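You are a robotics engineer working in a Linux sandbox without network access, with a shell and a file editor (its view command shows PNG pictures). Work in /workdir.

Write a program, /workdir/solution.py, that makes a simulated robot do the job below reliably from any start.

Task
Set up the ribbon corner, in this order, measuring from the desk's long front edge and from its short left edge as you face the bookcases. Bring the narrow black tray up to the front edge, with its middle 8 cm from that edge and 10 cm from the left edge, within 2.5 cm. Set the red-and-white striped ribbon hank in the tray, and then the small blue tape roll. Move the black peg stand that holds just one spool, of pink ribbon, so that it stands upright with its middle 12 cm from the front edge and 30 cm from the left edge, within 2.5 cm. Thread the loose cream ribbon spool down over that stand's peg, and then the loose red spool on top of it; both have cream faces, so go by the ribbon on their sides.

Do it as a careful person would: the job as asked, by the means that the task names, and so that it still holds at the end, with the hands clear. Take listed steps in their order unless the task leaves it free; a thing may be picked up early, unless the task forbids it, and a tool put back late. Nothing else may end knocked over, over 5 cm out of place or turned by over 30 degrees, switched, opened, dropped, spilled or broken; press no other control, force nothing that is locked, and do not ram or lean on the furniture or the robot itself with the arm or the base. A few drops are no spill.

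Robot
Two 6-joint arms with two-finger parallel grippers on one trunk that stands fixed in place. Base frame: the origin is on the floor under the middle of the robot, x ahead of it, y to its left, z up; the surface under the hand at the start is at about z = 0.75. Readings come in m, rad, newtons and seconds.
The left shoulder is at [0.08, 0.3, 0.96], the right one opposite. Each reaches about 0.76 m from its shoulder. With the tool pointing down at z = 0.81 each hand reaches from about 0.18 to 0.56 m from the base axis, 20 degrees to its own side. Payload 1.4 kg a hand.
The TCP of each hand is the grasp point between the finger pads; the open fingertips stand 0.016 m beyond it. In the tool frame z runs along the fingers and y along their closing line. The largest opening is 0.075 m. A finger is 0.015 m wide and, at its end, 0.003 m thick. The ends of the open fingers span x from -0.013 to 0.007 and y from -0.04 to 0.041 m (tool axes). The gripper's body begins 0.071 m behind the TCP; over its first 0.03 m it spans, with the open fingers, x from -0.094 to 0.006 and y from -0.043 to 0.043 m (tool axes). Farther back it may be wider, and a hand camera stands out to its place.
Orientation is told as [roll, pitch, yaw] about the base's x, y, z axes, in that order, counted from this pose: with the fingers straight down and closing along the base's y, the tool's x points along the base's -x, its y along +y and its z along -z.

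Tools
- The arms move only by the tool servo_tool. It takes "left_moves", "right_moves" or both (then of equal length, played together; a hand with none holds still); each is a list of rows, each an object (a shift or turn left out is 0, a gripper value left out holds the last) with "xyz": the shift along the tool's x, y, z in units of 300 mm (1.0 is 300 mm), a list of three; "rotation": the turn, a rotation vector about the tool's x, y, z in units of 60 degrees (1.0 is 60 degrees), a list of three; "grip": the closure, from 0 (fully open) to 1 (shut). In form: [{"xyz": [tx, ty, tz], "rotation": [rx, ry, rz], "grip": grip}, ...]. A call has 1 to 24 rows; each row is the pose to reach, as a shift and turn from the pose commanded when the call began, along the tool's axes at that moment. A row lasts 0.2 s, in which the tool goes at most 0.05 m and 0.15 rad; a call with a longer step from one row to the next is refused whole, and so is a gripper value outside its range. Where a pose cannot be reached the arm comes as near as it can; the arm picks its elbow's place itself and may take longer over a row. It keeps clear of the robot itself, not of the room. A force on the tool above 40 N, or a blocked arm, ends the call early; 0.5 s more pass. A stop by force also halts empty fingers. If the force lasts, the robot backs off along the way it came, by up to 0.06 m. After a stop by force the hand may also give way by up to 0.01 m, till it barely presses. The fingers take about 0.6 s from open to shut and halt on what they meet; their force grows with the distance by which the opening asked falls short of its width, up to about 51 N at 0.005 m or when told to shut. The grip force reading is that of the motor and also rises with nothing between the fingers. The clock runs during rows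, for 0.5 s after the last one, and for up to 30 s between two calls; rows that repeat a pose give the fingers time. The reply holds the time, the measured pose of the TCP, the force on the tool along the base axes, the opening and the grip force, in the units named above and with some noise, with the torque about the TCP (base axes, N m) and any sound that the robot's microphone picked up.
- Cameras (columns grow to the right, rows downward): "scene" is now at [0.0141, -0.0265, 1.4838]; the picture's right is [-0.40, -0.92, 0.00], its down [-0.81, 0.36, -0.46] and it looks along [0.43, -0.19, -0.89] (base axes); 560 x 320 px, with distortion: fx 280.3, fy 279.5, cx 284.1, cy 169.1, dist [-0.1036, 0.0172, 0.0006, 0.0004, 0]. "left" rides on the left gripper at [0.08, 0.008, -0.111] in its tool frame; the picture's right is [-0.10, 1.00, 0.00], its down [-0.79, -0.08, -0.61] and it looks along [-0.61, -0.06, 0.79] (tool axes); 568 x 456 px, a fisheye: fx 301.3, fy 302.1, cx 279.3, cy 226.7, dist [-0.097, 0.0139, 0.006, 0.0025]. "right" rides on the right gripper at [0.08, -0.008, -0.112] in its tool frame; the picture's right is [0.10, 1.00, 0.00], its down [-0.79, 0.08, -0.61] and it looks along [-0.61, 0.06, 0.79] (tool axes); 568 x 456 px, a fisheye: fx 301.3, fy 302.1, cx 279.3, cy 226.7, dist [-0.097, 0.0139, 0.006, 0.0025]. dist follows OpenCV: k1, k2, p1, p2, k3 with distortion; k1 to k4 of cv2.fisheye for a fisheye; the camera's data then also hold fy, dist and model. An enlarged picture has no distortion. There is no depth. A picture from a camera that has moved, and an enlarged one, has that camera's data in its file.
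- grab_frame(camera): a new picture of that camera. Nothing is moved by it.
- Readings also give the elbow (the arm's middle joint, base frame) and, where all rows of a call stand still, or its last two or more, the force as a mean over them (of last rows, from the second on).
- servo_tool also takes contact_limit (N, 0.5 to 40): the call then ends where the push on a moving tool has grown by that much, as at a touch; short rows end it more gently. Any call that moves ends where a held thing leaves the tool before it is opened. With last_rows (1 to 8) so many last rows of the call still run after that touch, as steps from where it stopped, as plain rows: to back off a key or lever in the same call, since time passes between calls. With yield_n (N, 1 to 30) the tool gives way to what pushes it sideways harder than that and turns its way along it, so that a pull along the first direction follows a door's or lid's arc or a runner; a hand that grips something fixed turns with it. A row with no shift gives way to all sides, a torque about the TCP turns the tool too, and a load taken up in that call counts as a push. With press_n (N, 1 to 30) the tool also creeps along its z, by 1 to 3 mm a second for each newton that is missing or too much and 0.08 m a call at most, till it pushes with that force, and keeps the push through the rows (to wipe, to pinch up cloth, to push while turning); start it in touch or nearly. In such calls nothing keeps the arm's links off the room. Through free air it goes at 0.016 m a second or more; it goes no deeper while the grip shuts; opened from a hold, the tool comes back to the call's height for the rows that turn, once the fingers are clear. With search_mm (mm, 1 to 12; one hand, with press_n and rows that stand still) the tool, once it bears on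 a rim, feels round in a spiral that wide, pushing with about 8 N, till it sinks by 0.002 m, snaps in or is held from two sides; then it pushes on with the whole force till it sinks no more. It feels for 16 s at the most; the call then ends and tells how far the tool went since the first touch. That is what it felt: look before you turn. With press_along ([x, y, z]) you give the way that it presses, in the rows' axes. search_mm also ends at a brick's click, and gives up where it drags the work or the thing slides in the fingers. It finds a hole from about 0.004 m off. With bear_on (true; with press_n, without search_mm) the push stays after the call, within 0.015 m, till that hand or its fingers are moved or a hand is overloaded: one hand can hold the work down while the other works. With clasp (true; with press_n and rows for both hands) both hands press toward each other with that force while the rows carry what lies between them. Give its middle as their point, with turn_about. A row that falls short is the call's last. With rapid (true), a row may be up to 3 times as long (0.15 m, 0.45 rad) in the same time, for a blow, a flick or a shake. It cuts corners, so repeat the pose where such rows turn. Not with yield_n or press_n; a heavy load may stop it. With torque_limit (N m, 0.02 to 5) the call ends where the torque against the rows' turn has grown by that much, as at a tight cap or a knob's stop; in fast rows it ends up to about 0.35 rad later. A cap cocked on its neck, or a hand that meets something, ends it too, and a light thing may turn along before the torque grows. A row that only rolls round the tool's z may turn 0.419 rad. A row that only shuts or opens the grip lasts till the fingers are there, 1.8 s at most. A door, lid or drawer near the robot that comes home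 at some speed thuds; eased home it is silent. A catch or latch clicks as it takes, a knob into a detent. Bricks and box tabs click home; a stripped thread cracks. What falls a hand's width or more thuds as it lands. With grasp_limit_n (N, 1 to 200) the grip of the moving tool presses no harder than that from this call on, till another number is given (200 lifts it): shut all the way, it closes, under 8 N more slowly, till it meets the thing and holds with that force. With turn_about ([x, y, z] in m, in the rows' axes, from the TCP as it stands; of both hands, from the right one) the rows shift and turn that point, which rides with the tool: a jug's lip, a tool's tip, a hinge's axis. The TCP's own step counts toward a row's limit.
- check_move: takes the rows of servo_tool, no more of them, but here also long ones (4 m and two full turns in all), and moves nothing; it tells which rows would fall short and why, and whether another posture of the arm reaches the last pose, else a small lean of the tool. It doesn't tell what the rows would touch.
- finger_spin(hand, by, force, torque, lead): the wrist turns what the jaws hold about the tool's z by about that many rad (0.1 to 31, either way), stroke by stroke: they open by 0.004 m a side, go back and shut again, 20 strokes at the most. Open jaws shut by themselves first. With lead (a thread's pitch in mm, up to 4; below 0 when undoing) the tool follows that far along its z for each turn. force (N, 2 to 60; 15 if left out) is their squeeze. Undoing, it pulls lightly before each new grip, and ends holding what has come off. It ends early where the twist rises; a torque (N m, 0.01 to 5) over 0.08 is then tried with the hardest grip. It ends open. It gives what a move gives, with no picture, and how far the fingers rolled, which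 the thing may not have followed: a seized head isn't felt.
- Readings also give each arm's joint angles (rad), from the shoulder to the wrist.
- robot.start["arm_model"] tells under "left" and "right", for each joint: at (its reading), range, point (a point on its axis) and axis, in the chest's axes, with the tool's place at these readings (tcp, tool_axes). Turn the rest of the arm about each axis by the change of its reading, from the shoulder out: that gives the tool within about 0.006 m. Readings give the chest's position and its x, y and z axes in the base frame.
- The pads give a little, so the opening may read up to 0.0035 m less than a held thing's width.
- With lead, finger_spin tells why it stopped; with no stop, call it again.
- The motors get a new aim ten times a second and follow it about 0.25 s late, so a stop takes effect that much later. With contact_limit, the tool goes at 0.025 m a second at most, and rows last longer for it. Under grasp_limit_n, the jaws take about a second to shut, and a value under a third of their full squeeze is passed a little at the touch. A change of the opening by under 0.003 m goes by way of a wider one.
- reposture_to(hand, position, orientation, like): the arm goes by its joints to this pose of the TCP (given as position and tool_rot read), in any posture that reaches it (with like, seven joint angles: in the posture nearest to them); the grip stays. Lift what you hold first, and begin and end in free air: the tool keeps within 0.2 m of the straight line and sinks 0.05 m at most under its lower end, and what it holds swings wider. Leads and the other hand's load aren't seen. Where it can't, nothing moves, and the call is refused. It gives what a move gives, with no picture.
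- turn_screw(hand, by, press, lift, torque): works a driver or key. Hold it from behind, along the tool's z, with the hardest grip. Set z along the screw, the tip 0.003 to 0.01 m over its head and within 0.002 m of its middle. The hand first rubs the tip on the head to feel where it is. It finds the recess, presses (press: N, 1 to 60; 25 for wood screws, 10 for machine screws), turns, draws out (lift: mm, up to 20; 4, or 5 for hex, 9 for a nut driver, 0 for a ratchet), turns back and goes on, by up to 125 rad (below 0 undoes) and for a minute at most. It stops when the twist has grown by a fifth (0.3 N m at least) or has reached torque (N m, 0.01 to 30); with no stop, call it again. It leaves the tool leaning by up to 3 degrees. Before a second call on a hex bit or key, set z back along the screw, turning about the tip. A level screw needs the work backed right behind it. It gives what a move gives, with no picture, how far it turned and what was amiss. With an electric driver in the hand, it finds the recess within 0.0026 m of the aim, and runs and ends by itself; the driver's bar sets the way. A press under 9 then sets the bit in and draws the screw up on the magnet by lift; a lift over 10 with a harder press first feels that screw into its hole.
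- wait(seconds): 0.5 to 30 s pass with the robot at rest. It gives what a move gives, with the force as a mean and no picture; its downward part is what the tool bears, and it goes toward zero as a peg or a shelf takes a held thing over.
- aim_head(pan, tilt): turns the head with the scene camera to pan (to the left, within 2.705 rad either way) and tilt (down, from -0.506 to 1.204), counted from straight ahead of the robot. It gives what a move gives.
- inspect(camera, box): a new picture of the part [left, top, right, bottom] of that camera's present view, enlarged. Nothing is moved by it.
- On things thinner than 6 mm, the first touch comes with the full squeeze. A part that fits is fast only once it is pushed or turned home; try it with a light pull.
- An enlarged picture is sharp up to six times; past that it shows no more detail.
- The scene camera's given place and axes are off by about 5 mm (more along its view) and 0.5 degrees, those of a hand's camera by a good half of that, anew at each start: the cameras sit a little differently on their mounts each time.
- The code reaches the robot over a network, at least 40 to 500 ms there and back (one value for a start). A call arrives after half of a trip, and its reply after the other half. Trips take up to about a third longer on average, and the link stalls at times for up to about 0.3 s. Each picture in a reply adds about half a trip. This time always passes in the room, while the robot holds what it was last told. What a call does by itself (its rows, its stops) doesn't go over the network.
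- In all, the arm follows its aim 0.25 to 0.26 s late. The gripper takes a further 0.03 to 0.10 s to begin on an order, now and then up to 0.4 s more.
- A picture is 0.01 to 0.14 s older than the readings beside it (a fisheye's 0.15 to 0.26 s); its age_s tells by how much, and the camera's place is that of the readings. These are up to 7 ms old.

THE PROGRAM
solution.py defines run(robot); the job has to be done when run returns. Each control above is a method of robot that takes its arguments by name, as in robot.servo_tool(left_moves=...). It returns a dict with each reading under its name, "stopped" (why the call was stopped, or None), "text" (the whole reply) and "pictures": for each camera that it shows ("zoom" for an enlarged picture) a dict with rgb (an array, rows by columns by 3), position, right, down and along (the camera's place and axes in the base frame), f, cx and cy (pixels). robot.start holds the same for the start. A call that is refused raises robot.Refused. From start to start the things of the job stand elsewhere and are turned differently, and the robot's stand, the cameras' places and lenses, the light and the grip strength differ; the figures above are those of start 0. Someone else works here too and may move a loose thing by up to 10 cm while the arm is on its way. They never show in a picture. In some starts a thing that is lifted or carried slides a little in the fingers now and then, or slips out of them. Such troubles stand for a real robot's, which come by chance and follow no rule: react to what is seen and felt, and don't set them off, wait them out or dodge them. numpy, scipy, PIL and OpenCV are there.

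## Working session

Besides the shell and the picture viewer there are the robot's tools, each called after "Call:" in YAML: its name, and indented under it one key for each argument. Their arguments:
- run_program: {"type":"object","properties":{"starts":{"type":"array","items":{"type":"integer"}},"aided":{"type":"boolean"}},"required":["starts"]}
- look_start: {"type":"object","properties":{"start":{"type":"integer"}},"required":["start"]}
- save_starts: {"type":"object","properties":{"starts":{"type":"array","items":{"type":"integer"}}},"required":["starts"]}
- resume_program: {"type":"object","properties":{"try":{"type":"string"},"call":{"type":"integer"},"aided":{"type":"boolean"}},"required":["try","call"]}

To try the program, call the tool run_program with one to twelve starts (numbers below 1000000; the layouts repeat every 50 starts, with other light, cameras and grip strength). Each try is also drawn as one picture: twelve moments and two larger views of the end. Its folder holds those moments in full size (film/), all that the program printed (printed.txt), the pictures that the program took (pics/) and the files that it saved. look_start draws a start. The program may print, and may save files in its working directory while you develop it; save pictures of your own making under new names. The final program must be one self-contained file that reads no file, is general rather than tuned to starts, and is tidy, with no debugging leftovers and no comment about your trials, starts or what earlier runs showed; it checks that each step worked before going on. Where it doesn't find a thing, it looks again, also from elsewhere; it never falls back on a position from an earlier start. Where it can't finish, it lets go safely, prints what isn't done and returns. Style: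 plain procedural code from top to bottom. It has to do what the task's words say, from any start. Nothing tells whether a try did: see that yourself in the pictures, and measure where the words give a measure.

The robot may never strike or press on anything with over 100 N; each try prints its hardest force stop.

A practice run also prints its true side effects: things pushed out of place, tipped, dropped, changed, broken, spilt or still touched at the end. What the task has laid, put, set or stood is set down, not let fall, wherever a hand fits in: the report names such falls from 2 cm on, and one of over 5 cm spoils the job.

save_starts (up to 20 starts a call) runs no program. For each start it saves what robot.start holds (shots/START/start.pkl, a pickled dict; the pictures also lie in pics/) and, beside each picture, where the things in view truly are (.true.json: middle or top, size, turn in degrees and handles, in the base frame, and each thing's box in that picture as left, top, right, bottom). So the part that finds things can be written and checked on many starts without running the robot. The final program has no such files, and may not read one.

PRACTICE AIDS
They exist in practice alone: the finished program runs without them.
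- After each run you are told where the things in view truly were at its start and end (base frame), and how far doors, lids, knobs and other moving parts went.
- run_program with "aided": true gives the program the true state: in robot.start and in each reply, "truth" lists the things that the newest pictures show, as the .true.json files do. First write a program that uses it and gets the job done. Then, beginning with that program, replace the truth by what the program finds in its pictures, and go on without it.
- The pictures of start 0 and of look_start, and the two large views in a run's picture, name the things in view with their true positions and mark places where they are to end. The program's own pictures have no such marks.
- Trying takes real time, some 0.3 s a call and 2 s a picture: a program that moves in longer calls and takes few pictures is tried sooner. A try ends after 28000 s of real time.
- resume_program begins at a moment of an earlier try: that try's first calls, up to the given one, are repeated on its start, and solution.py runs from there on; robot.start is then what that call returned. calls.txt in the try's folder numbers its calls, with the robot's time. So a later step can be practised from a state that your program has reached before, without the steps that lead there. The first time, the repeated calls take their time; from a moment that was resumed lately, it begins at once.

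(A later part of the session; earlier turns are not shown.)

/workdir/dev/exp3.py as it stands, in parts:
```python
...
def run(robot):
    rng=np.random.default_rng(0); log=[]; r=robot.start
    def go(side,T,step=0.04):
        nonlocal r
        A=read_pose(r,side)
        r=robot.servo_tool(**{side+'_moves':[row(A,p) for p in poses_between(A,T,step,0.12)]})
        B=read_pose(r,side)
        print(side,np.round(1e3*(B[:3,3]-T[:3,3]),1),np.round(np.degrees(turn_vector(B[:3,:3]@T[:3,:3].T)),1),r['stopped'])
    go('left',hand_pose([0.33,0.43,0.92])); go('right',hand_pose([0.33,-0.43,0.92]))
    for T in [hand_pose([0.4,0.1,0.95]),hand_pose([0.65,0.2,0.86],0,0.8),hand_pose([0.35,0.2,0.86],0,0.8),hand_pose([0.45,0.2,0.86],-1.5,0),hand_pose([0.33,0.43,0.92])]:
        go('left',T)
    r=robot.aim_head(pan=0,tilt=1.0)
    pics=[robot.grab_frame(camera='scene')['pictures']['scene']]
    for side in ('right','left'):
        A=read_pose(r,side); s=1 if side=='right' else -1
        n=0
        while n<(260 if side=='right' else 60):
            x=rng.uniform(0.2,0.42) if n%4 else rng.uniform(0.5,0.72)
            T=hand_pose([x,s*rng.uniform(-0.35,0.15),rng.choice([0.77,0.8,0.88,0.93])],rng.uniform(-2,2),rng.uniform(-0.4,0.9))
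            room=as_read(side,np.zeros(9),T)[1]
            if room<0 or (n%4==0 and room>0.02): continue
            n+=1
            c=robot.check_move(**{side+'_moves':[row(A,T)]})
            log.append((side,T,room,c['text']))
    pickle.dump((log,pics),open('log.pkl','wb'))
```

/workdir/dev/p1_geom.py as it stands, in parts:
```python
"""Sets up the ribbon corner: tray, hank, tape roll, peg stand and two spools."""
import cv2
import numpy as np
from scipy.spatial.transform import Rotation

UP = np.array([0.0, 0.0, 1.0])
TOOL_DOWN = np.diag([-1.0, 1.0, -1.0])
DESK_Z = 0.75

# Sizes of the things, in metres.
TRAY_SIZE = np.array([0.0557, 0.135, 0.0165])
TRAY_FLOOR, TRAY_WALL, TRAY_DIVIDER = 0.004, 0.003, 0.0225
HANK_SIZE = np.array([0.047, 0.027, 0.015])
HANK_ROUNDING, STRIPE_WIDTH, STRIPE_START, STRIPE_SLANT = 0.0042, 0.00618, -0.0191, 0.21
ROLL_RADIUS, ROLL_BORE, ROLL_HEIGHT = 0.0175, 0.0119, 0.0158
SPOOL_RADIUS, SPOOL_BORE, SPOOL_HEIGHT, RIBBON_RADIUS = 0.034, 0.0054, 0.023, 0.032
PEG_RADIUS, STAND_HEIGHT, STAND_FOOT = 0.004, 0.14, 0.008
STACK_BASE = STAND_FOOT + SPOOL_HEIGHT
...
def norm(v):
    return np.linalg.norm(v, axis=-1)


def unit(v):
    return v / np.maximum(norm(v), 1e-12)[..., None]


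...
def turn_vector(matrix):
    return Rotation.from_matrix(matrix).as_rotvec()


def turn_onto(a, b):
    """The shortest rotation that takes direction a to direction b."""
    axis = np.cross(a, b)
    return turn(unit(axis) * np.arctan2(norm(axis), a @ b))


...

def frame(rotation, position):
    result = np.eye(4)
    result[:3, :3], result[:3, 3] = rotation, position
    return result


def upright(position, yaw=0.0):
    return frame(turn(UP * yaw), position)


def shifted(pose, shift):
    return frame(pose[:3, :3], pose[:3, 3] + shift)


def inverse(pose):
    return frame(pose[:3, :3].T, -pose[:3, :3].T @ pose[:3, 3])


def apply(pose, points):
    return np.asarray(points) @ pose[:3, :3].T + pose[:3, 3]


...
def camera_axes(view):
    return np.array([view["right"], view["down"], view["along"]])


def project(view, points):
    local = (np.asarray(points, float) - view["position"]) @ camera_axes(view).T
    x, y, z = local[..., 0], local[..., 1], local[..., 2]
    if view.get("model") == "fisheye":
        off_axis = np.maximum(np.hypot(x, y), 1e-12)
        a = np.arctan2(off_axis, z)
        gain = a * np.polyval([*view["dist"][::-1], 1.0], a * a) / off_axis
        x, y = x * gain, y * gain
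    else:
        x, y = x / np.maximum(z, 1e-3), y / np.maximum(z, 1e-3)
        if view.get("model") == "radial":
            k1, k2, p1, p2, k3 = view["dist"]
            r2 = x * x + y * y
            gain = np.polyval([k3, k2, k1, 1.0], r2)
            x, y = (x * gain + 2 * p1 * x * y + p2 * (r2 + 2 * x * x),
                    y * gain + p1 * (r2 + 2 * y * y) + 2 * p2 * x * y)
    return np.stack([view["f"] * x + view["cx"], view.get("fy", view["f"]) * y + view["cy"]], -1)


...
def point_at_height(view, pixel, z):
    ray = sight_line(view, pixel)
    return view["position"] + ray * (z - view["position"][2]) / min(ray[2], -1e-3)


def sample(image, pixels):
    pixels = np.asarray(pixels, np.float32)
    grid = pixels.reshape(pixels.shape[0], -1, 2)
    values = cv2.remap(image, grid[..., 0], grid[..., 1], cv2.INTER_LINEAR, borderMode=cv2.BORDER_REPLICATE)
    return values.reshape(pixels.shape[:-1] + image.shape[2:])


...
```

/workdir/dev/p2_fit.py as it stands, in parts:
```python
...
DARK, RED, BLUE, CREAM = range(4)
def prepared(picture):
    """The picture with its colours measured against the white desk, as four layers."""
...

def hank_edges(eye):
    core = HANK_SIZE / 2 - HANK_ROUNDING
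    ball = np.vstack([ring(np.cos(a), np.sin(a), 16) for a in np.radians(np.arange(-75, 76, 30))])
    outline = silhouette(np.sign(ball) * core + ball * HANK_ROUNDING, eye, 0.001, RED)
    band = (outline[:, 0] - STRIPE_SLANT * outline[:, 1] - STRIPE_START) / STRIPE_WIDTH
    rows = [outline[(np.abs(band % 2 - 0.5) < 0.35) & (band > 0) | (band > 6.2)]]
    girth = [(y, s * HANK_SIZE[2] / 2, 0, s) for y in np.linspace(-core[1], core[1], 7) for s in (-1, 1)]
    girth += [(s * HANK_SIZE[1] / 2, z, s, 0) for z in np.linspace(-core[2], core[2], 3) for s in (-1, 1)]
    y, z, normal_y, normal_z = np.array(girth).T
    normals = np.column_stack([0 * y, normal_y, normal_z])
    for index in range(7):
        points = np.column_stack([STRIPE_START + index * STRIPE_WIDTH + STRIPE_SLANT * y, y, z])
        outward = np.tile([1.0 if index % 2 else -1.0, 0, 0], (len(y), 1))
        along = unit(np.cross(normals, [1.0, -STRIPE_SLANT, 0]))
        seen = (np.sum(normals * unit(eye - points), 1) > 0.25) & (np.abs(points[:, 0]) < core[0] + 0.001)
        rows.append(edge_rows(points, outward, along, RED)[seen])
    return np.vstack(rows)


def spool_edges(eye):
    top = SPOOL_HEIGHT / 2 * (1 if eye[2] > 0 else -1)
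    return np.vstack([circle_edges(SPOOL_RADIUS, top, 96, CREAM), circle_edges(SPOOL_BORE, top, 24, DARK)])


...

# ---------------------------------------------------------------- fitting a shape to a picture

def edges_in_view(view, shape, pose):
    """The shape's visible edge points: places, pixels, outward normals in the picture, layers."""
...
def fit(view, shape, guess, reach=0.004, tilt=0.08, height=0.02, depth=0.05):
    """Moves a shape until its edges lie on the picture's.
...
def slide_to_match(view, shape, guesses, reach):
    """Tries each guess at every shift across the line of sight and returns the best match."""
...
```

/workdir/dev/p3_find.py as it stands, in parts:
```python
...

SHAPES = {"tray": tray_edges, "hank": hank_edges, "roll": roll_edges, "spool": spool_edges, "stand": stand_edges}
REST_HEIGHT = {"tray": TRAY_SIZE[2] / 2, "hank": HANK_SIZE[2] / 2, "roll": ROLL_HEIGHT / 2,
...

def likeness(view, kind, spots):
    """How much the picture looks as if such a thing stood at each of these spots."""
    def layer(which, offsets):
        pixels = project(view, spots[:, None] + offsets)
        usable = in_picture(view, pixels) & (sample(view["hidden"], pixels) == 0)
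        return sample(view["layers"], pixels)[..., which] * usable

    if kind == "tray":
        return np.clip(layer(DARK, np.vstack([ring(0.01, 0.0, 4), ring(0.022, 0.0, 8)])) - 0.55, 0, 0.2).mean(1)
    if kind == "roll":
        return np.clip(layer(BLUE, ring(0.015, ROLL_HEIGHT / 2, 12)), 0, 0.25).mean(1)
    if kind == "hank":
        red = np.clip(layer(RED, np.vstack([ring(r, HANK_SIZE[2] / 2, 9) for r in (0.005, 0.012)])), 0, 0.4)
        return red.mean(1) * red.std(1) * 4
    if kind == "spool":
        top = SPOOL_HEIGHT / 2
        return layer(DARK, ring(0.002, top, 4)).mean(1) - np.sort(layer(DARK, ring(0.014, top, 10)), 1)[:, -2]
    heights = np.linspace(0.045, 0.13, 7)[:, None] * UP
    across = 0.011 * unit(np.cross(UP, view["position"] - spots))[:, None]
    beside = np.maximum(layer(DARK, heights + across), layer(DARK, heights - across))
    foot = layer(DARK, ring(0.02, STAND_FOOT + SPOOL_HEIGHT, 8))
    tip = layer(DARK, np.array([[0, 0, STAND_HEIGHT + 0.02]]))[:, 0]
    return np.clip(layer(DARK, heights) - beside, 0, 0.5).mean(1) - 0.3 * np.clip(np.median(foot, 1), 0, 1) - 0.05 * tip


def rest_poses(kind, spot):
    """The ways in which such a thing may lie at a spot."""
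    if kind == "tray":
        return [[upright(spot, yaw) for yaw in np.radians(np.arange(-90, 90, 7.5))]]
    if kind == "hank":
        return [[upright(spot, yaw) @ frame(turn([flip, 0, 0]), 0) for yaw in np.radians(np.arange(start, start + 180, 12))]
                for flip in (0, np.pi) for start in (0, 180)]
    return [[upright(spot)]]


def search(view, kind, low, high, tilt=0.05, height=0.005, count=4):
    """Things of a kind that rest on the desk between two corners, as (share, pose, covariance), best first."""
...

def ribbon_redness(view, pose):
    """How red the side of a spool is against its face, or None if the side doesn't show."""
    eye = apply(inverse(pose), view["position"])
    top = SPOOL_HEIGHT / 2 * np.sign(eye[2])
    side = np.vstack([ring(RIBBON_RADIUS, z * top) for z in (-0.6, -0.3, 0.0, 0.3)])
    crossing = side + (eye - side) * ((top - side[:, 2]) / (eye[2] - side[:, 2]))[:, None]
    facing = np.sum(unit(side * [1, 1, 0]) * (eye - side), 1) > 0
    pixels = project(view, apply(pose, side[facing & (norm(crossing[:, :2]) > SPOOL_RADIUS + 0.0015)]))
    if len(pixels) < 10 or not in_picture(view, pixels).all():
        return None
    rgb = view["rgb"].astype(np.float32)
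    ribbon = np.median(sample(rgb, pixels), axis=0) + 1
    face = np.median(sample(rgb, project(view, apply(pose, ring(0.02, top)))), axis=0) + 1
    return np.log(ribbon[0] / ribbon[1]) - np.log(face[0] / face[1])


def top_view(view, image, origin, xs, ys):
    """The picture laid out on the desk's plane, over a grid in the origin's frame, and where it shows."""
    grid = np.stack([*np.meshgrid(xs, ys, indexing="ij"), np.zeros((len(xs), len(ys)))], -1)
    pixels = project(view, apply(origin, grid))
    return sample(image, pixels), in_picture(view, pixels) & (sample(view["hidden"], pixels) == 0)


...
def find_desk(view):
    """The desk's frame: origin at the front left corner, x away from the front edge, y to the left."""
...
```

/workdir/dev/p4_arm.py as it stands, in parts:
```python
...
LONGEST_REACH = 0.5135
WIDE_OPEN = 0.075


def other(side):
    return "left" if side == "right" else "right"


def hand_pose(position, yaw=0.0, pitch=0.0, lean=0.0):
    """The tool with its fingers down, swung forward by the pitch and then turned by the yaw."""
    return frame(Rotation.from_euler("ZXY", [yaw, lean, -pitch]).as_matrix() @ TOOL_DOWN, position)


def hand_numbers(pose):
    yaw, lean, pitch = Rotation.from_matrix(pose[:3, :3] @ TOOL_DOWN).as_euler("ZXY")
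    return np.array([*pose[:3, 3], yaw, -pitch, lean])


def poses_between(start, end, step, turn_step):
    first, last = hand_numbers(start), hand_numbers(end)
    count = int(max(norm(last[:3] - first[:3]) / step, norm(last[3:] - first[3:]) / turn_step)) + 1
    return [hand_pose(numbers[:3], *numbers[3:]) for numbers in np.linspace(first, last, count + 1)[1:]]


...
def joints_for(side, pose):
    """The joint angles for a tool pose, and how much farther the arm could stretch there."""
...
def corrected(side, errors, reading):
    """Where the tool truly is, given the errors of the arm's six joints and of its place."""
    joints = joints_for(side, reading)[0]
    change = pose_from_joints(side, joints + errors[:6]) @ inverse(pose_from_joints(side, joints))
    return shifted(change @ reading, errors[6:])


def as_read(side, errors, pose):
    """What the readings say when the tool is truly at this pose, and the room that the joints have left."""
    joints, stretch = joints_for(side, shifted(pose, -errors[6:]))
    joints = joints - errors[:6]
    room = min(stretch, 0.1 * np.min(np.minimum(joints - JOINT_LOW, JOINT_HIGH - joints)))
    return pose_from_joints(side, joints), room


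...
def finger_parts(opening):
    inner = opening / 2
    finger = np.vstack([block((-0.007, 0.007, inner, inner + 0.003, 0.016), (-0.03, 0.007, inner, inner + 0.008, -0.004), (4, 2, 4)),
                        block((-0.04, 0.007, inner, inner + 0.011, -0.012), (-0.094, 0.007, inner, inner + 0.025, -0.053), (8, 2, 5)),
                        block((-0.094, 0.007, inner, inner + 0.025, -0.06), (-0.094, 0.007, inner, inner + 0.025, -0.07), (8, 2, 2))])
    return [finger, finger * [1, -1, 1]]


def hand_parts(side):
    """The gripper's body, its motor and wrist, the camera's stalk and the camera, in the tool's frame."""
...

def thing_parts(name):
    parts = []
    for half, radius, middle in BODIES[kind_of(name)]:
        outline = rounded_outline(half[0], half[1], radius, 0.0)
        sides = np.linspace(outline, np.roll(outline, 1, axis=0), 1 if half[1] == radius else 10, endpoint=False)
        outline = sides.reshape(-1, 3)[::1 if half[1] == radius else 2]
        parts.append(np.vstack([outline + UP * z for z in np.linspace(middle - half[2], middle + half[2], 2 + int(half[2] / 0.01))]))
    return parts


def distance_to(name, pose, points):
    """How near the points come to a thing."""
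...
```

```bash
cd /workdir; python3 - <<'E'
s=open('dev/p2_fit.py').read()
s=s.replace("def hank_edges(eye):\n","def hank_edges(eye, slant=STRIPE_SLANT):\n")
a=s.index("def hank_edges"); b=s.index("def spool_edges")
body=s[a:b]
head,rest=body.split("\n",1)
rest=rest.replace("STRIPE_SLANT","slant")
s=s[:a]+head+"\n"+rest+'''def flipped_hank_edges(eye):
    return hank_edges(eye, -STRIPE_SLANT)


'''+s[b:]
s=s.replace('''# ---------------------------------------------------------------- fitting a shape''','''def upper_part(shape):
    """What shows of a shape that lies in the tray."""
    def edges(eye):
        rows = shape(eye)
        return rows[rows[:, 2] > 0.002]
    return edges


# ---------------------------------------------------------------- fitting a shape''')
open('dev/p2_fit.py','w').write(s)

s=open('dev/p3_find.py').read()
a=s.index('SHAPES ='); b=s.index('def likeness')
s=s[:a]+'''SHAPES = {"tray": [tray_edges], "hank": [hank_edges, flipped_hank_edges], "roll": [roll_edges],
          "spool": [spool_edges], "stand": [stand_edges]}
REST_HEIGHT = {"tray": TRAY_SIZE[2] / 2, "hank": HANK_SIZE[2] / 2, "roll": ROLL_HEIGHT / 2,
               "spool": SPOOL_HEIGHT / 2, "stand": 0.0}
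GOOD_SHARE = {"tray": 0.6, "hank": 0.5, "roll": 0.6, "spool": 0.55, "stand": 0.6}


def kind_of(name):
    return name.split()[-1]


def lies_in(tray, position):
    return tray is not None and np.all(np.abs(apply(inverse(tray), position)) < TRAY_SIZE / 2 + [0, 0, 0.008])


def match(view, kind, guesses, reach, tray=None, tilt=0.08, height=0.02):
    """The best fit of a kind of thing within reach of the guesses, as pose, share and covariance."""
    results = []
    for shape in SHAPES[kind]:
        if kind != "tray" and lies_in(tray, guesses[0][:3, 3]):
            shape = upper_part(shape)
        guess = slide_to_match(view, shape, guesses, reach)
        if height < 0.01:
            guess = frame(guess[:3, :3], point_at_height(view, project(view, guess[:3, 3]), guesses[0][2, 3]))
        results.append(fit(view, shape, guess, min(reach, 0.006), tilt, height))
    return max(results, key=lambda result: result[1])


'''+s[b:]
a=s.index('def rest_poses'); b=s.index('def ribbon_redness')
s=s[:a]+'''def search(view, kind, desk, tray=None, tilt=0.01, height=0.002):
    """The poses of the things of a kind that rest on the desk's left end, best first."""
    xs, ys = np.arange(0.0, WORK_AREA[0], 0.004), np.arange(-WORK_AREA[1], 0.0, 0.004)
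    grid = np.stack([*np.meshgrid(xs, ys, indexing="ij"), np.full((len(xs), len(ys)), REST_HEIGHT[kind])], -1)
    spots = apply(desk, grid.reshape(-1, 3))
    scores = likeness(view, kind, spots)
    if kind in ("tray", "hank", "roll"):
        scores = cv2.GaussianBlur(scores.reshape(len(xs), len(ys)), (0, 0), 5 if kind == "tray" else 1.5).ravel()
    yaws = {"tray": [np.arange(-90, 90, 7.5)], "hank": [np.arange(0, 180, 12), np.arange(180, 360, 12)]}.get(kind, [[0]])
    found = []
    for _ in range(8 if kind == "spool" else 4):
        spot = spots[np.argmax(scores)]
        if scores.max() < 0.02:
            break
        scores[norm(spots - spot) < (0.06 if kind == "tray" else 0.03)] = 0
        reach = 0.045 if kind == "tray" else 0.014
        results = [match(view, kind, [upright(spot, yaw) for yaw in np.radians(group)], reach, tray, tilt, height)
                   for group in yaws]
        pose, share, _ = max(results, key=lambda result: result[1])
        if share > GOOD_SHARE[kind] and all(norm(pose[:3, 3] - rival[:3, 3]) > 0.02 for _, rival in found):
            found.append((share, pose))
    return [pose for _, pose in sorted(found, key=lambda result: -result[0])]


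'''+s[b:]
s+='''def find_parcels(view, desk):
    """How far each centimetre of the desk lies from the tall pink parcels."""
    xs, ys = np.arange(0.0, 0.9, 0.01), -np.arange(0.0, 0.9, 0.01)
    layers, shown = top_view(view, view["layers"] / np.maximum(view["light"], 0.1)[..., None], desk, xs, ys)
    pink = shown & (layers[..., RED] > 0.17) & (layers[..., RED] + layers[..., BLUE] > -0.06)
    pink = cv2.morphologyEx(pink.astype(np.uint8), cv2.MORPH_OPEN, np.ones((5, 5), np.uint8))
    return 0.01 * cv2.distanceTransform(1 - pink, cv2.DIST_L2, 5) - 0.025


'''
s=s.replace("    return None\ndef find_parcels","    return None\n\n\ndef find_parcels")
open('dev/p3_find.py','w').write(s)

s=open('dev/p1_geom.py').read()
s=s.replace("DESK_Z = 0.75\n","DESK_Z = 0.75\nWORK_AREA = (0.58, 0.66)\n").replace("0.003, 0.0225","0.003, 0.0224")
s=s.replace('''def shifted(pose''','''def yaw_of(pose):
    return np.arctan2(pose[1, 0] - pose[0, 1], pose[0, 0] + pose[1, 1])


def shifted(pose''')
s=s.replace('''def project(view''','''def moved_view(view, pose):
    right, down, along = camera_axes(view) @ pose[:3, :3].T
    return dict(view, position=apply(pose, view["position"]), right=right, down=down, along=along)


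def project(view''')
s=s.replace('''"""Sets up the ribbon corner: tray, hank, tape roll, peg stand and two spools."""
import cv2''','''"""Sets up the ribbon corner: tray, hank, tape roll, peg stand and two spools."""
from itertools import product

import cv2''').replace("from scipy.spatial.transform","from scipy.spatial import cKDTree\nfrom scipy.spatial.transform")
s=s.rstrip('\n')+'''


def hide(view, parts):
    """Marks the pixels that these convex parts cover, so that no edge is sought there."""
    for points in parts:
        points = points[(points - view["position"]) @ view["along"] > 0.01]
        if len(points) > 2:
            hull = cv2.convexHull(np.clip(project(view, points), -5000, 5000).round().astype(np.int32))
            cv2.fillConvexPoly(view["hidden"], hull, 1)
            cv2.polylines(view["hidden"], [hull], True, 1, 5)


'''
open('dev/p1_geom.py','w').write(s)
E
cat > dev/p5_move.py <<'E'
# ---------------------------------------------------------------- moving

class Setback(Exception):
    """A step did not work out; the hands let go and the desk is looked at anew."""


def read_pose(reply, side):
    rotation = Rotation.from_euler("xyz", reply[f"{side}_tool_rot"]).as_matrix()
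    return frame(rotation @ TOOL_DOWN, reply[f"{side}_position"])


def tool_pose(cell, side):
    return corrected(side, cell[side]["errors"], read_pose(cell["reply"], side))


def opening_of(cell, side):
    return cell["reply"][f"{side}_opening"]


def hand_in_room(cell, side):
    tool = tool_pose(cell, side)
    return [apply(tool, part) for part in finger_parts(opening_of(cell, side)) + HAND_PARTS[side]]


def thing_in_room(cell, name):
    return [apply(cell["things"][name], part) for part in thing_parts(name)]


def update_load(cell, side):
    """What a hand holds goes where the hand goes."""
    tool = tool_pose(cell, side)
    for name, in_hand in cell[side]["load"].items():
        cell["things"][name] = tool @ in_hand


def send(cell, side, rows, **options):
    cell["reply"] = cell["robot"].servo_tool(**{f"{side}_moves": rows}, **options)
    update_load(cell, side)
    if cell["reply"]["stopped"]:
        raise Setback(f"the {side} hand was stopped: {cell['reply']['stopped']}")


def play(cell, side, poses):
    """Takes the tool through these poses, one row each."""
    here = inverse(read_pose(cell["reply"], side))
    steps = [here @ as_read(side, cell[side]["errors"], pose)[0] for pose in poses]
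    send(cell, side, [{"xyz": (step[:3, 3] / 0.3).tolist(), "rotation": (turn_vector(step[:3, :3]) * 3 / np.pi).tolist()}
                      for step in steps])


def set_opening(cell, side, opening):
    send(cell, side, [{"grip": float(np.clip(1 - opening / WIDE_OPEN, 0, 1))}], grasp_limit_n=GRIP_FORCE)


def within_reach(cell, side, pose):
    return corrected(side, cell[side]["errors"], as_read(side, cell[side]["errors"], pose)[0])


def move_to(cell, side, target, step=0.03):
    """Goes straight to a pose, taking up the arm's sag and drift every few rows."""
    for _ in range(12):
        poses = poses_between(tool_pose(cell, side), target, step, 0.11)
        if len(poses) <= 9:
            return play(cell, side, poses + poses[-1:])
        play(cell, side, poses[:min(8, len(poses) // 2)])
    raise Setback(f"the {side} hand does not get on")


def settle(cell, side, target, tolerance=0.001, tries=6):
    """Nudges the tool until its readings say that it is there; returns how far it still is off."""
    target = within_reach(cell, side, target)
    for attempt in range(tries + 1):
        tool = tool_pose(cell, side)
        miss = target[:3, 3] - tool[:3, 3]
        twist = norm(turn_vector(target[:3, :3] @ tool[:3, :3].T))
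        if attempt == tries or (norm(miss * [1, 1, 0.6]) < tolerance and twist < 20 * tolerance):
            note(f"  settle {side} n={attempt} miss={np.round(miss * 1e3, 1)} twist={np.degrees(twist):.1f}")  #DEV
            return miss
        move_to(cell, side, target, 0.01)


# ---------------------------------------------------------------- keeping clear

def room_around(cell, points, ignoring=()):
    """How near the points come to the things, to the parcels and to the robot's trunk."""
    gaps = [distance_to(name, pose, points) for name, pose in cell["things"].items() if name not in ignoring]
    gaps.append(np.min(points[:, 0] - np.where(points[:, 2] < 0.88, 0.16, 0.125)))
    on_desk = apply(inverse(cell["desk"]), points)
    to_parcels = sample(cell["parcels"], np.column_stack([-on_desk[:, 1], on_desk[:, 0]]) / 0.01)
    gaps.append(np.min(np.maximum(to_parcels, on_desk[:, 2] - PARCEL_HEIGHT)))
    return min(gaps)


def route_room(cell, side, stops, least):
    """The narrowest gap on the way through these stops; gives up once it is under the least."""
    arm = cell[side]
    points = np.vstack(finger_parts(opening_of(cell, side)) + HAND_PARTS[side]
                       + [apply(in_hand, part) for name, in_hand in arm["load"].items() for part in thing_parts(name)])
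    other_hand = cKDTree(np.vstack(hand_in_room(cell, other(side))))
    narrowest = np.inf
    for pose in stops[:1] + [pose for a, b in zip(stops, stops[1:]) for pose in poses_between(a, b, 0.02, 0.15)]:
        reading, room = as_read(side, arm["errors"], pose)
        placed = apply(corrected(side, arm["errors"], reading), points)
        narrowest = min(narrowest, room + 0.04, room_around(cell, placed, arm["load"]), placed[:, 2].min() - DESK_Z,
                        other_hand.query(placed[::4], distance_upper_bound=0.1)[0].min() - 0.02)
        if narrowest < least:
            break
    return narrowest


def travel(cell, side, target):
    """Goes up, across and down to a pose; a load is carried as low as the way allows."""
    start = tool_pose(cell, side)
    wanted = 0.02 if cell[side]["has looked"] else 0.04
    first, last = hand_numbers(start), hand_numbers(target)
    middle, aside = (first + last)[:2] / 2, unit(np.cross(UP, last[:3] - first[:3]))[:2]
    detours = [middle + aside * offset for offset in (0, -0.07, 0.07, -0.14, 0.14)] + [(first[0], last[1]), (last[0], first[1])]
    routes = []
    for rise, via in product(np.arange(0, 0.24, 0.015), detours):
        z = max(first[2], last[2]) + rise
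        stops = [hand_pose([*place, z], *angles) for place, angles in
                 ((first[:2], first[3:]), (via, (first + last)[3:] / 2), (last[:2], last[3:]))]
        on_desk = apply(inverse(cell["desk"]), stops[1][:3, 3])
        if via is detours[0] or not cell[side]["load"] or (on_desk[0] > 0.04 and on_desk[1] < -0.04):
            length = norm(via - first[:2]) + norm(via - last[:2])
            routes.append((length + rise * (4.0 if cell[side]["load"] else 0.7), stops[::2] if via is detours[0] else stops))
    best_cost, best = np.inf, None
    for cost, stops in sorted(routes, key=lambda route: route[0]):
        if cost >= best_cost:
            break
        least = max(0.003, wanted * (1 - np.sqrt(min(best_cost - cost, 2.0) / 2.0)))
        room = route_room(cell, side, stops, least)
        if room >= least:
            best_cost, best = cost + 2.0 * max(0, 1 - room / wanted) ** 2, stops
    if best is None:
        raise Setback(f"there is no clear way for the {side} hand")
    note(f" travel {side} to {np.round(last, 3)} z={best[0][2, 3]:.3f} stops={len(best)} cost={best_cost:.2f}")  #DEV
    for stop in best + [target]:
        tool = tool_pose(cell, side)
        if norm(stop[:3, 3] - tool[:3, 3]) > 0.004 or norm(stop[:3, :3] - tool[:3, :3]).max() > 0.03:
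            move_to(cell, side, stop, 0.02 if cell[side]["load"] else 0.03)


def park(cell, side):
    if norm(tool_pose(cell, side)[:3, 3] - PARKED[side]) > 0.04:
        travel(cell, side, hand_pose(PARKED[side]))


E
cat > dev/p6_look.py <<'E'
# ---------------------------------------------------------------- looking

def take_picture(cell, camera, around=None):
    """A new picture, enlarged to the given points if any, with the hands marked as hidden."""
    if around is None:
        picture = cell["robot"].grab_frame(camera=camera)["pictures"][camera]
    else:
        lens = cell["scene lens"] if camera == "scene" else moved_view(cell[camera]["lens"], tool_pose(cell, camera))
        size = np.array(lens["rgb"].shape[1::-1])
        pixels = np.clip(project(lens, around), 0, size)
        form = size / size[1] if camera == "scene" else np.ones(2)
        half = form * np.clip(np.max(np.ptp(pixels, axis=0) / form) / 2 + 4, size[1] / 12, size[1] / 2 - 1)
        middle = np.clip((pixels.min(0) + pixels.max(0)) / 2, half, size - half)
        box = [int(value) for value in (*(middle - half), *(middle + half))]
        picture = cell["robot"].inspect(camera=camera, box=box)["pictures"]["zoom"]
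    view = prepared(picture)
    if camera != "scene":
        lens = cell[camera]["lens"]
        reading = frame(camera_axes(view).T, view["position"]) @ inverse(frame(camera_axes(lens).T, lens["position"]))
        view["tool"] = corrected(camera, cell[camera]["errors"], reading)
        view = moved_view(view, view["tool"] @ inverse(reading))
        hide(view, [apply(view["tool"], part) for part in finger_parts(opening_of(cell, camera)) + HAND_PARTS[camera][:2]])
    for side in SHOULDERS:
        if side != camera:
            hide(view, hand_in_room(cell, side))
    return view


def is_threaded(cell, name):
    things = cell["things"]
    return (kind_of(name) == "spool" and name in things and "stand" in things
            and norm(things[name][:2, 3] - things["stand"][:2, 3]) < 0.012 and things[name][2, 3] > DESK_Z + STACK_BASE)


def riders_on(cell, name):
    """The things that go along when this one is moved."""
    things = cell["things"]
    if name == "tray":
        return [rider for rider in ("hank", "roll") if rider in things and lies_in(things["tray"], things[rider][:3, 3])]
    return [rider for rider in things if name == "stand" and is_threaded(cell, rider)]


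def record(cell, name, pose):
    """Notes a thing as resting at a pose, on the desk or in the tray."""
    things, kind = cell["things"], kind_of(name)
    floor = TRAY_FLOOR if kind in ("hank", "roll") and lies_in(things.get("tray"), pose[:3, 3]) else 0.0
    pose = upright([*pose[:2, 3], DESK_Z + floor + REST_HEIGHT[kind]], yaw_of(pose) if kind in ("tray", "hank") else 0.0)
    for rider in riders_on(cell, name) if name in things else []:
        things[rider] = pose @ inverse(things[name]) @ things[rider]
    things[name] = pose


def follow(cell, view, name, reach, tilt=0.08, height=0.02):
    """Seeks a known thing near its last pose; returns its pose and covariance, or None."""
    kind, pose = kind_of(name), cell["things"][name]
    view = dict(view, hidden=view["hidden"].copy())
    covers = [*cell["left"]["load"], *cell["right"]["load"]] if name not in (*cell["left"]["load"], *cell["right"]["load"]) else []
    for cover in covers + riders_on(cell, name):
        hide(view, thing_in_room(cell, cover))
    shape = SHAPES[kind][0]
    if len(edges_in_view(view, shape, pose)[0]) < 0.25 * len(shape(apply(inverse(pose), view["position"]))):
        return None
    pose, share, covariance = match(view, kind, [pose], reach, cell["things"].get("tray"), tilt, height)
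    snap(view, kind, pose, f"{name} {share:.2f}")  #DEV
    return (pose, covariance) if share > GOOD_SHARE[kind] else None


def learn_errors(cell, side, reading, sightings):
    """Corrects an arm's joint errors by the known things that its camera sees (a Kalman filter)."""
    arm = cell[side]
    joints = joints_for(side, reading)[0]
    drift = 0.003 ** 2 + (0.012 * np.minimum(np.abs(joints - arm["joints"]), 1.0)) ** 2
    arm["spread"] = arm["spread"] + np.diag([*drift, 0.001 ** 2, 0.001 ** 2, 0.0003 ** 2])
    arm["joints"] = joints
    tool = corrected(side, arm["errors"], reading)
    for name in sorted(sightings, key=lambda name: norm((tool @ sightings[name][0] - cell["things"][name])[:2, 3])):
        (in_tool, covariance), known = sightings[name], cell["things"][name]
        seen = corrected(side, arm["errors"], reading) @ in_tool
        nudged = [corrected(side, arm["errors"] + 1e-4 * one, reading) @ in_tool for one in np.eye(9)]
        slopes = np.array([[*turn_vector(pose[:3, :3] @ seen[:3, :3].T), *(pose - seen)[:3, 3]] for pose in nudged]).T / 1e-4
        misfit = np.array([*turn_vector(turn_onto(seen[:3, 2], UP)), *(known - seen)[:3, 3]])
        tilt = 0.06 if name in ("hank", "roll") else 0.01
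        noise = covariance + np.diag([tilt, tilt, 1.0, 0.002, 0.002, 0.001]) ** 2
        expected = slopes @ arm["spread"] @ slopes.T + noise
        for rows in ([0, 1, 3, 4, 5], [0, 1, 5]):
            weights = np.linalg.inv(expected[np.ix_(rows, rows)])
            if misfit[rows] @ weights @ misfit[rows] < 20:
                gain = arm["spread"] @ slopes[rows].T @ weights
                arm["errors"] = arm["errors"] + gain @ misfit[rows]
                arm["spread"] = arm["spread"] - gain @ slopes[rows] @ arm["spread"]
                arm["has looked"] = True
                break
        note(f"   {name}: tilt {np.round(np.degrees(misfit[:2]), 1)} pos {np.round(misfit[3:] * 1e3, 1)} rows={len(rows)} chi={misfit[rows] @ weights @ misfit[rows]:.0f}")  #DEV


def look(cell, side):
    """Measures what a hand's camera sees, and its load; returns the poses as they were seen."""
    arm = cell[side]
    view = take_picture(cell, side)
    reading = as_read(side, arm["errors"], view["tool"])[0]
    sightings, seen = {}, {}
    for name in list(arm["load"])[:1]:
        result = follow(cell, view, name, 0.012)
        if result:
            slide = inverse(view["tool"]) @ result[0] @ inverse(arm["load"][name])
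            note(f"   in hand {name}: {np.round(((slide @ arm['load'][name]) - arm['load'][name])[:3, 3] * 1e3, 1)} rot {np.round(np.degrees(turn_vector(slide[:3, :3])), 1)} at {np.round((slide @ arm['load'][name])[:3, 3] * 1e3, 1)}")  #DEV
            arm["load"] = {carried: slide @ in_hand for carried, in_hand in arm["load"].items()}
            update_load(cell, side)
            seen[name] = result[0]
    for name, pose in cell["things"].items():
        resting = name not in (*arm["load"], *cell[other(side)]["load"]) and not is_threaded(cell, name)
        if resting and norm(pose[:3, 3] - view["position"]) < (0.27 if name in ("hank", "roll") else 0.4):
            result = follow(cell, view, name, 0.02 if arm["has looked"] else 0.035)
            if result:
                sightings[name] = (inverse(view["tool"]) @ result[0], result[1])
    learn_errors(cell, side, reading, sightings)
    for name in sorted(sightings, key=lambda name: name != "tray"):
        seen[name] = corrected(side, arm["errors"], reading) @ sightings[name][0]
        record(cell, name, seen[name])
    update_load(cell, side)
    note(f"  look {side}: {list(seen)} errors {np.round(np.degrees(arm['errors'][:6]), 1)} {np.round(arm['errors'][6:] * 1e3, 1)}")  #DEV
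    return seen


def spool_name(cell, view, pose):
    """Which spool this is, by the ribbon on its side."""
    redness = ribbon_redness(view, pose)
    if "tool" not in view and (redness is None or 0.04 < redness < 0.25):
        view = take_picture(cell, "scene", apply(pose, thing_parts("spool")[0]))
        redness = ribbon_redness(view, fit(view, spool_edges, pose, tilt=0.01, height=0.002)[0])
    note(f"  redness {redness}")  #DEV
    if redness is None or 0.07 < redness < 0.2:
        return None
    return "red spool" if redness > 0.1 else "cream spool"


def seek(cell, view, missing):
    """Searches a picture for the missing things and strikes those that it finds off the list."""
    things = cell["things"]
    leeway = (0.06, 0.02) if "tool" in view else (0.01, 0.002)
    for kind in ("tray", "stand", "roll", "hank", "spool"):
        if not any(kind_of(name) == kind for name in missing):
            continue
        unknown = dict(view, hidden=view["hidden"].copy())
        for name in things:
            if name not in missing and name != "tray":
                hide(unknown, thing_in_room(cell, name))
        for pose in search(unknown, kind, cell["desk"], things.get("tray"), *leeway):
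            snap(view, kind, pose, f"found {kind}")  #DEV
            name = spool_name(cell, view, pose) if kind == "spool" else kind
            if name in missing:
                record(cell, name, pose)
                missing.remove(name)


def work_area(cell, xs=(-0.06, WORK_AREA[0] - 0.06), ys=(0.05, 0.04 - WORK_AREA[1])):
    return apply(cell["desk"], [[x, y, 0.0] for x in xs for y in ys])


def survey(cell):
    """Finds all things anew: from the head, then in closer pictures, then with the hands' cameras."""
    for side in SHOULDERS:
        park(cell, side)
    view = take_picture(cell, "scene", work_area(cell))
    missing = []
    for name in NAMES:
        if not is_threaded(cell, name):
            result = name in cell["things"] and follow(cell, view, name, 0.02, 0.01, 0.002)
            if result:
                record(cell, name, result[0])
            else:
                missing.append(name)
    seek(cell, view, missing)
    for xs, ys in product(((-0.03, 0.2), (0.15, 0.4), (0.33, WORK_AREA[0])), ((0.03, -0.38), (-0.3, -WORK_AREA[1]))):
        if missing:
            seek(cell, take_picture(cell, "scene", work_area(cell, xs, ys)), missing)
    for x, y in LOOKOUTS:
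        if missing:
            side = "left" if y > -0.25 else "right"
            travel(cell, side, hand_pose(apply(cell["desk"], [x, y, 0.17]), 0.0, 0.3))
            look(cell, side)
            seek(cell, take_picture(cell, side), missing)
            park(cell, side)
    for name in missing:
        cell["things"].pop(name, None)
    note_things(cell)  #DEV


def get_bearings(cell):
    """Clears the view, turns the head to the desk and finds its corner and the parcels on it."""
    for side in SHOULDERS:
        move_to(cell, side, shifted(tool_pose(cell, side), UP * 0.04))
        move_to(cell, side, hand_pose(PARKED[side]))
    for pan, tilt in ((0.0, 1.0), (0.25, 1.15), (-0.25, 0.9)):
        cell["reply"] = cell["robot"].aim_head(pan=pan, tilt=tilt)
        view = cell["scene lens"] = take_picture(cell, "scene")
        cell["desk"] = find_desk(view)
        if cell["desk"] is not None:
            closer = find_desk(take_picture(cell, "scene", work_area(cell, (-0.08, 0.42), (0.06, -0.45))))
            note(f"desk raw {cell['desk'][:2, 3]} {yaw_of(cell['desk']):.3f} closer {None if closer is None else (closer[:2, 3], round(yaw_of(closer), 3))}")  #DEV
            if closer is not None and norm(closer[:3, 3] - cell["desk"][:3, 3]) < 0.025:
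                cell["desk"] = closer
            cell["parcels"] = find_parcels(view, cell["desk"])
            return
    raise Setback("the desk's corner was not found")


E
cat > dev/p7_plan.py <<'E'
# ---------------------------------------------------------------- choosing a grip

def grip_at(spot, yaw, pitch):
    """The tool with its fingertips round a spot, their lowest corner at the spot's height."""
    pose = hand_pose(np.zeros(3), yaw, pitch)
    tips = apply(pose, [[x, 0, 0.016] for x in (0.007 * np.clip(pitch / 0.5, -1, 1), -0.007, 0.007)])
    return shifted(pose, spot - np.array([*tips[0, :2], tips[:, 2].min()]))


def grips_for(name):
    """Ways to hold a thing: the tool's pose in its frame, the width held, the opening before, a cost."""
    kind = kind_of(name)
    low = 0.003 - REST_HEIGHT[kind]
    forward = np.radians([0, 15, 28, 38, 45, 50])
    around = np.radians(np.arange(0, 360, 15))
    along, across = (0.0, np.pi), (np.pi / 2, -np.pi / 2)
    if kind == "tray":
        end = TRAY_SIZE[1] / 2 - TRAY_WALL / 2
        ways = [([0, 0, low], across, forward[:3], TRAY_SIZE[0], WIDE_OPEN, 0.0)]
        ways += [([x, y, low + TRAY_FLOOR], along, forward, TRAY_WALL, 0.026, 0.6 + 20 * abs(x))
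                 for x in (-0.01, 0.0, 0.01) for y in (-end, end)]
    elif kind == "hank":
        ways = [([0, 0, low], along, forward, HANK_SIZE[1], 0.046, 0.0), ([0, 0, low], across, forward, HANK_SIZE[0], 0.066, 0.5)]
    elif kind == "roll":
        ways = [([0, 0, low], around, forward, 2 * ROLL_RADIUS, 0.054, 0.0)]
    elif kind == "spool":
        ways = [([0, 0, low], around, [-0.35, -0.28, *forward[:5]], 2 * SPOOL_RADIUS, WIDE_OPEN, 0.0)]
    else:
        ways = [([0, 0, STAND_HEIGHT - 0.035], around, forward[1:], 2 * PEG_RADIUS, 0.04, 0.0)]
    return [{"tool": grip_at(spot, yaw, pitch), "width": width, "opening": opening, "cost": cost + max(pitch, 0) ** 2}
            for spot, yaws, pitches, width, opening, cost in ways for yaw in yaws for pitch in pitches]


def posture_cost(cell, side, tool, opening, touched, rise=0.025):
    """How awkward a pose is for an arm; infinite where it is out of reach or something is in the way."""
    room = min(as_read(side, cell[side]["errors"], shifted(tool, UP * z))[1] for z in (0.0, rise))
    if room < 0:
        return np.inf
    fingers = np.vstack(finger_parts(opening))
    body = apply(tool, np.vstack(HAND_PARTS[side] + [fingers[fingers[:, 2] < -0.04]]))
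    gap = min(room_around(cell, apply(tool, fingers), touched), room_around(cell, body, touched[:1]),
              room_around(cell, body[:-np.sum(fingers[:, 2] < -0.04)], touched[:1]), body[:, 2].min() - DESK_Z - 0.003)
    if gap < 0.004:
        return np.inf
    return 3 * max(0, 1 - room / 0.035) ** 2 + 4 * max(0, 1 - gap / 0.022) ** 2


def plan_transfer(cell, name, goals, suits=None, support=None, rise=0.025):
    """The best hand, grip and goal for moving a thing in one go, or None; goals are (pose, cost)."""
    thing = cell["things"][name]
    picks = [(grip["cost"] + posture_cost(cell, side, thing @ grip["tool"], grip["opening"], [name]), side, grip)
             for side in SHOULDERS for grip in grips_for(name)]
    best_cost, best, known = np.inf, None, {}
    for pick_cost, side, grip in sorted(picks, key=lambda pick: pick[0]):
        if pick_cost >= best_cost:
            break
        for goal, goal_cost in goals:
            tool = goal @ grip["tool"]
            if pick_cost + goal_cost >= best_cost or (suits and not suits(side, tool, grip["width"])):
                continue
            key = (side, *np.round(tool[:3].ravel(), 4))
            if key not in known:
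                known[key] = posture_cost(cell, side, tool, min(grip["width"] + 0.01, WIDE_OPEN), [name, support], rise)
            twist = abs(hand_numbers(tool)[3] - hand_numbers(thing @ grip["tool"])[3])
            cost = pick_cost + goal_cost + known[key] + 0.1 * twist
            if cost < best_cost:
                best_cost, best = cost, dict(grip, name=name, side=side, goal=goal)
    note(f" plan {name}: cost {best_cost:.2f} " + ("" if best is None else f"{best['side']} pick {np.round(hand_numbers(thing @ best['tool']), 3)} place {np.round(hand_numbers(best['goal'] @ best['tool']), 3)} width {best['width']}"))  #DEV
    return best


def turned_goals(name, pose, cost=0.0):
    """A goal in all the turns that come to the same for this thing."""
    yaws = (0, 180) if name in ("tray", "hank") else np.arange(0, 360, 15)
    return [(pose @ upright(np.zeros(3), yaw), cost) for yaw in np.radians(yaws)]


def goal_pose(cell, name):
    return cell["desk"] @ upright([*GOALS[name], REST_HEIGHT[name]])


def free_spots(cell, name):
    """Handy places on the desk to set a thing aside, clear of the other things and of their goals."""
    outline = np.vstack(thing_parts(name))
    carried = [name, *riders_on(cell, name)]
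    spots = []
    for x, y in product(np.arange(0.07, 0.33, 0.03), np.arange(-0.53, -0.05, 0.03)):
        pose = cell["desk"] @ upright([x, y, REST_HEIGHT[kind_of(name)]])
        points = apply(pose, outline)
        gaps = [distance_to(placed, goal_pose(cell, placed), points) for placed in GOALS if placed != name]
        gap = min(*gaps, room_around(cell, points, carried), -apply(inverse(cell["desk"]), points)[:, 1].max())
        shift = norm(pose[:2, 3] - cell["things"][name][:2, 3])
        if gap > 0.02:
            spots.append((pose, 30 * max(0, 0.06 - gap) + 2 * shift + 8 * abs(pose[0, 3] - 0.43)))
    spots = sorted(spots, key=lambda spot: spot[1])[:8]
    yaws = (0, 30, -30, 60, -60) if name in ("tray", "hank") else (0,)
    return [goal for (pose, cost), yaw in product(spots, np.radians(yaws))
            for goal in turned_goals(name, pose @ upright(np.zeros(3), yaw), cost + 2 * abs(yaw))]


E
cat > dev/devlog.py <<'E'
import time as _time
_DEV = {"log": open("dev_log.txt", "w"), "n": 0, "cell": None, "t0": _time.time()}
np.set_printoptions(precision=4, suppress=True, linewidth=200)
def note(text):
    cell = _DEV["cell"]
    _DEV["log"].write(f"{cell['reply'].get('t', 0) if cell else 0:6.1f} {text}\n"); _DEV["log"].flush()
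def note_things(cell):
    for name, pose in cell["things"].items():
        note(f"  = {name} {np.round(pose[:3, 3], 4)} yaw {np.degrees(yaw_of(pose)):.1f} rel {np.round(apply(inverse(cell['desk']), pose[:3, 3])[:2], 4)}")
def snap(view, kind, pose, text, shape=None):
    key = id(view["rgb"])
    if _DEV.get("key") != key:
        _DEV["n"] += 1; _DEV["key"] = key; _DEV["keep"] = view["rgb"]; _DEV["line"] = 0
        _DEV["im"] = view["rgb"][..., ::-1].copy()
        cv2.putText(_DEV["im"], f"{_DEV['n']} t={_DEV['cell']['reply'].get('t', 0):.0f}", (3, _DEV["im"].shape[0] - 5), 0, 0.5, (0, 255, 255), 1)
    im = _DEV["im"]
    for u in edges_in_view(view, shape or SHAPES[kind][0], pose)[1][::2]:
        cv2.circle(im, tuple(int(a) for a in np.round(u * 16)), 12, (0, 255, 0), -1, cv2.LINE_AA, 4)
    _DEV["line"] += 1
    cv2.putText(im, text, (3, 14 * _DEV["line"]), 0, 0.45, (0, 0, 0), 3); cv2.putText(im, text, (3, 14 * _DEV["line"]), 0, 0.45, (0, 255, 255), 1)
    cv2.imwrite(f"snap_{_DEV['n']:03d}.jpg", im)
    note(f"    snap {_DEV['n']} {text}")


E
python3 - <<'E'
s=open('/workdir/dev/p4_arm.py').read()
s=s.replace('''def thing_parts(name):''','''HAND_PARTS = {side: hand_parts(side) for side in SHOULDERS}


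def thing_parts(name):''')
s=s.replace("WIDE_OPEN = 0.075\n",'''WIDE_OPEN, GRIP_FORCE = 0.075, 35
PARKED = {"left": np.array([0.33, 0.43, 0.92]), "right": np.array([0.33, -0.43, 0.92])}
''')
open('/workdir/dev/p4_arm.py','w').write(s)
s=open('/workdir/dev/p1_geom.py').read()
s=s.replace("WORK_AREA = (0.58, 0.66)\n",'''
# Places on the desk count from its front left corner: x away from the front edge, y to the left.
GOALS = {"tray": (0.08, -0.10), "stand": (0.12, -0.30)}
WORK_AREA = (0.58, 0.66)
LOOKOUTS = ((0.05, -0.12), (0.05, -0.4), (0.2, -0.12), (0.2, -0.4))
NAMES = ("tray", "hank", "roll", "stand", "cream spool", "red spool")
PARCEL_HEIGHT = 0.22
''')
open('/workdir/dev/p1_geom.py','w').write(s)
E
```

```text
(no output)
```

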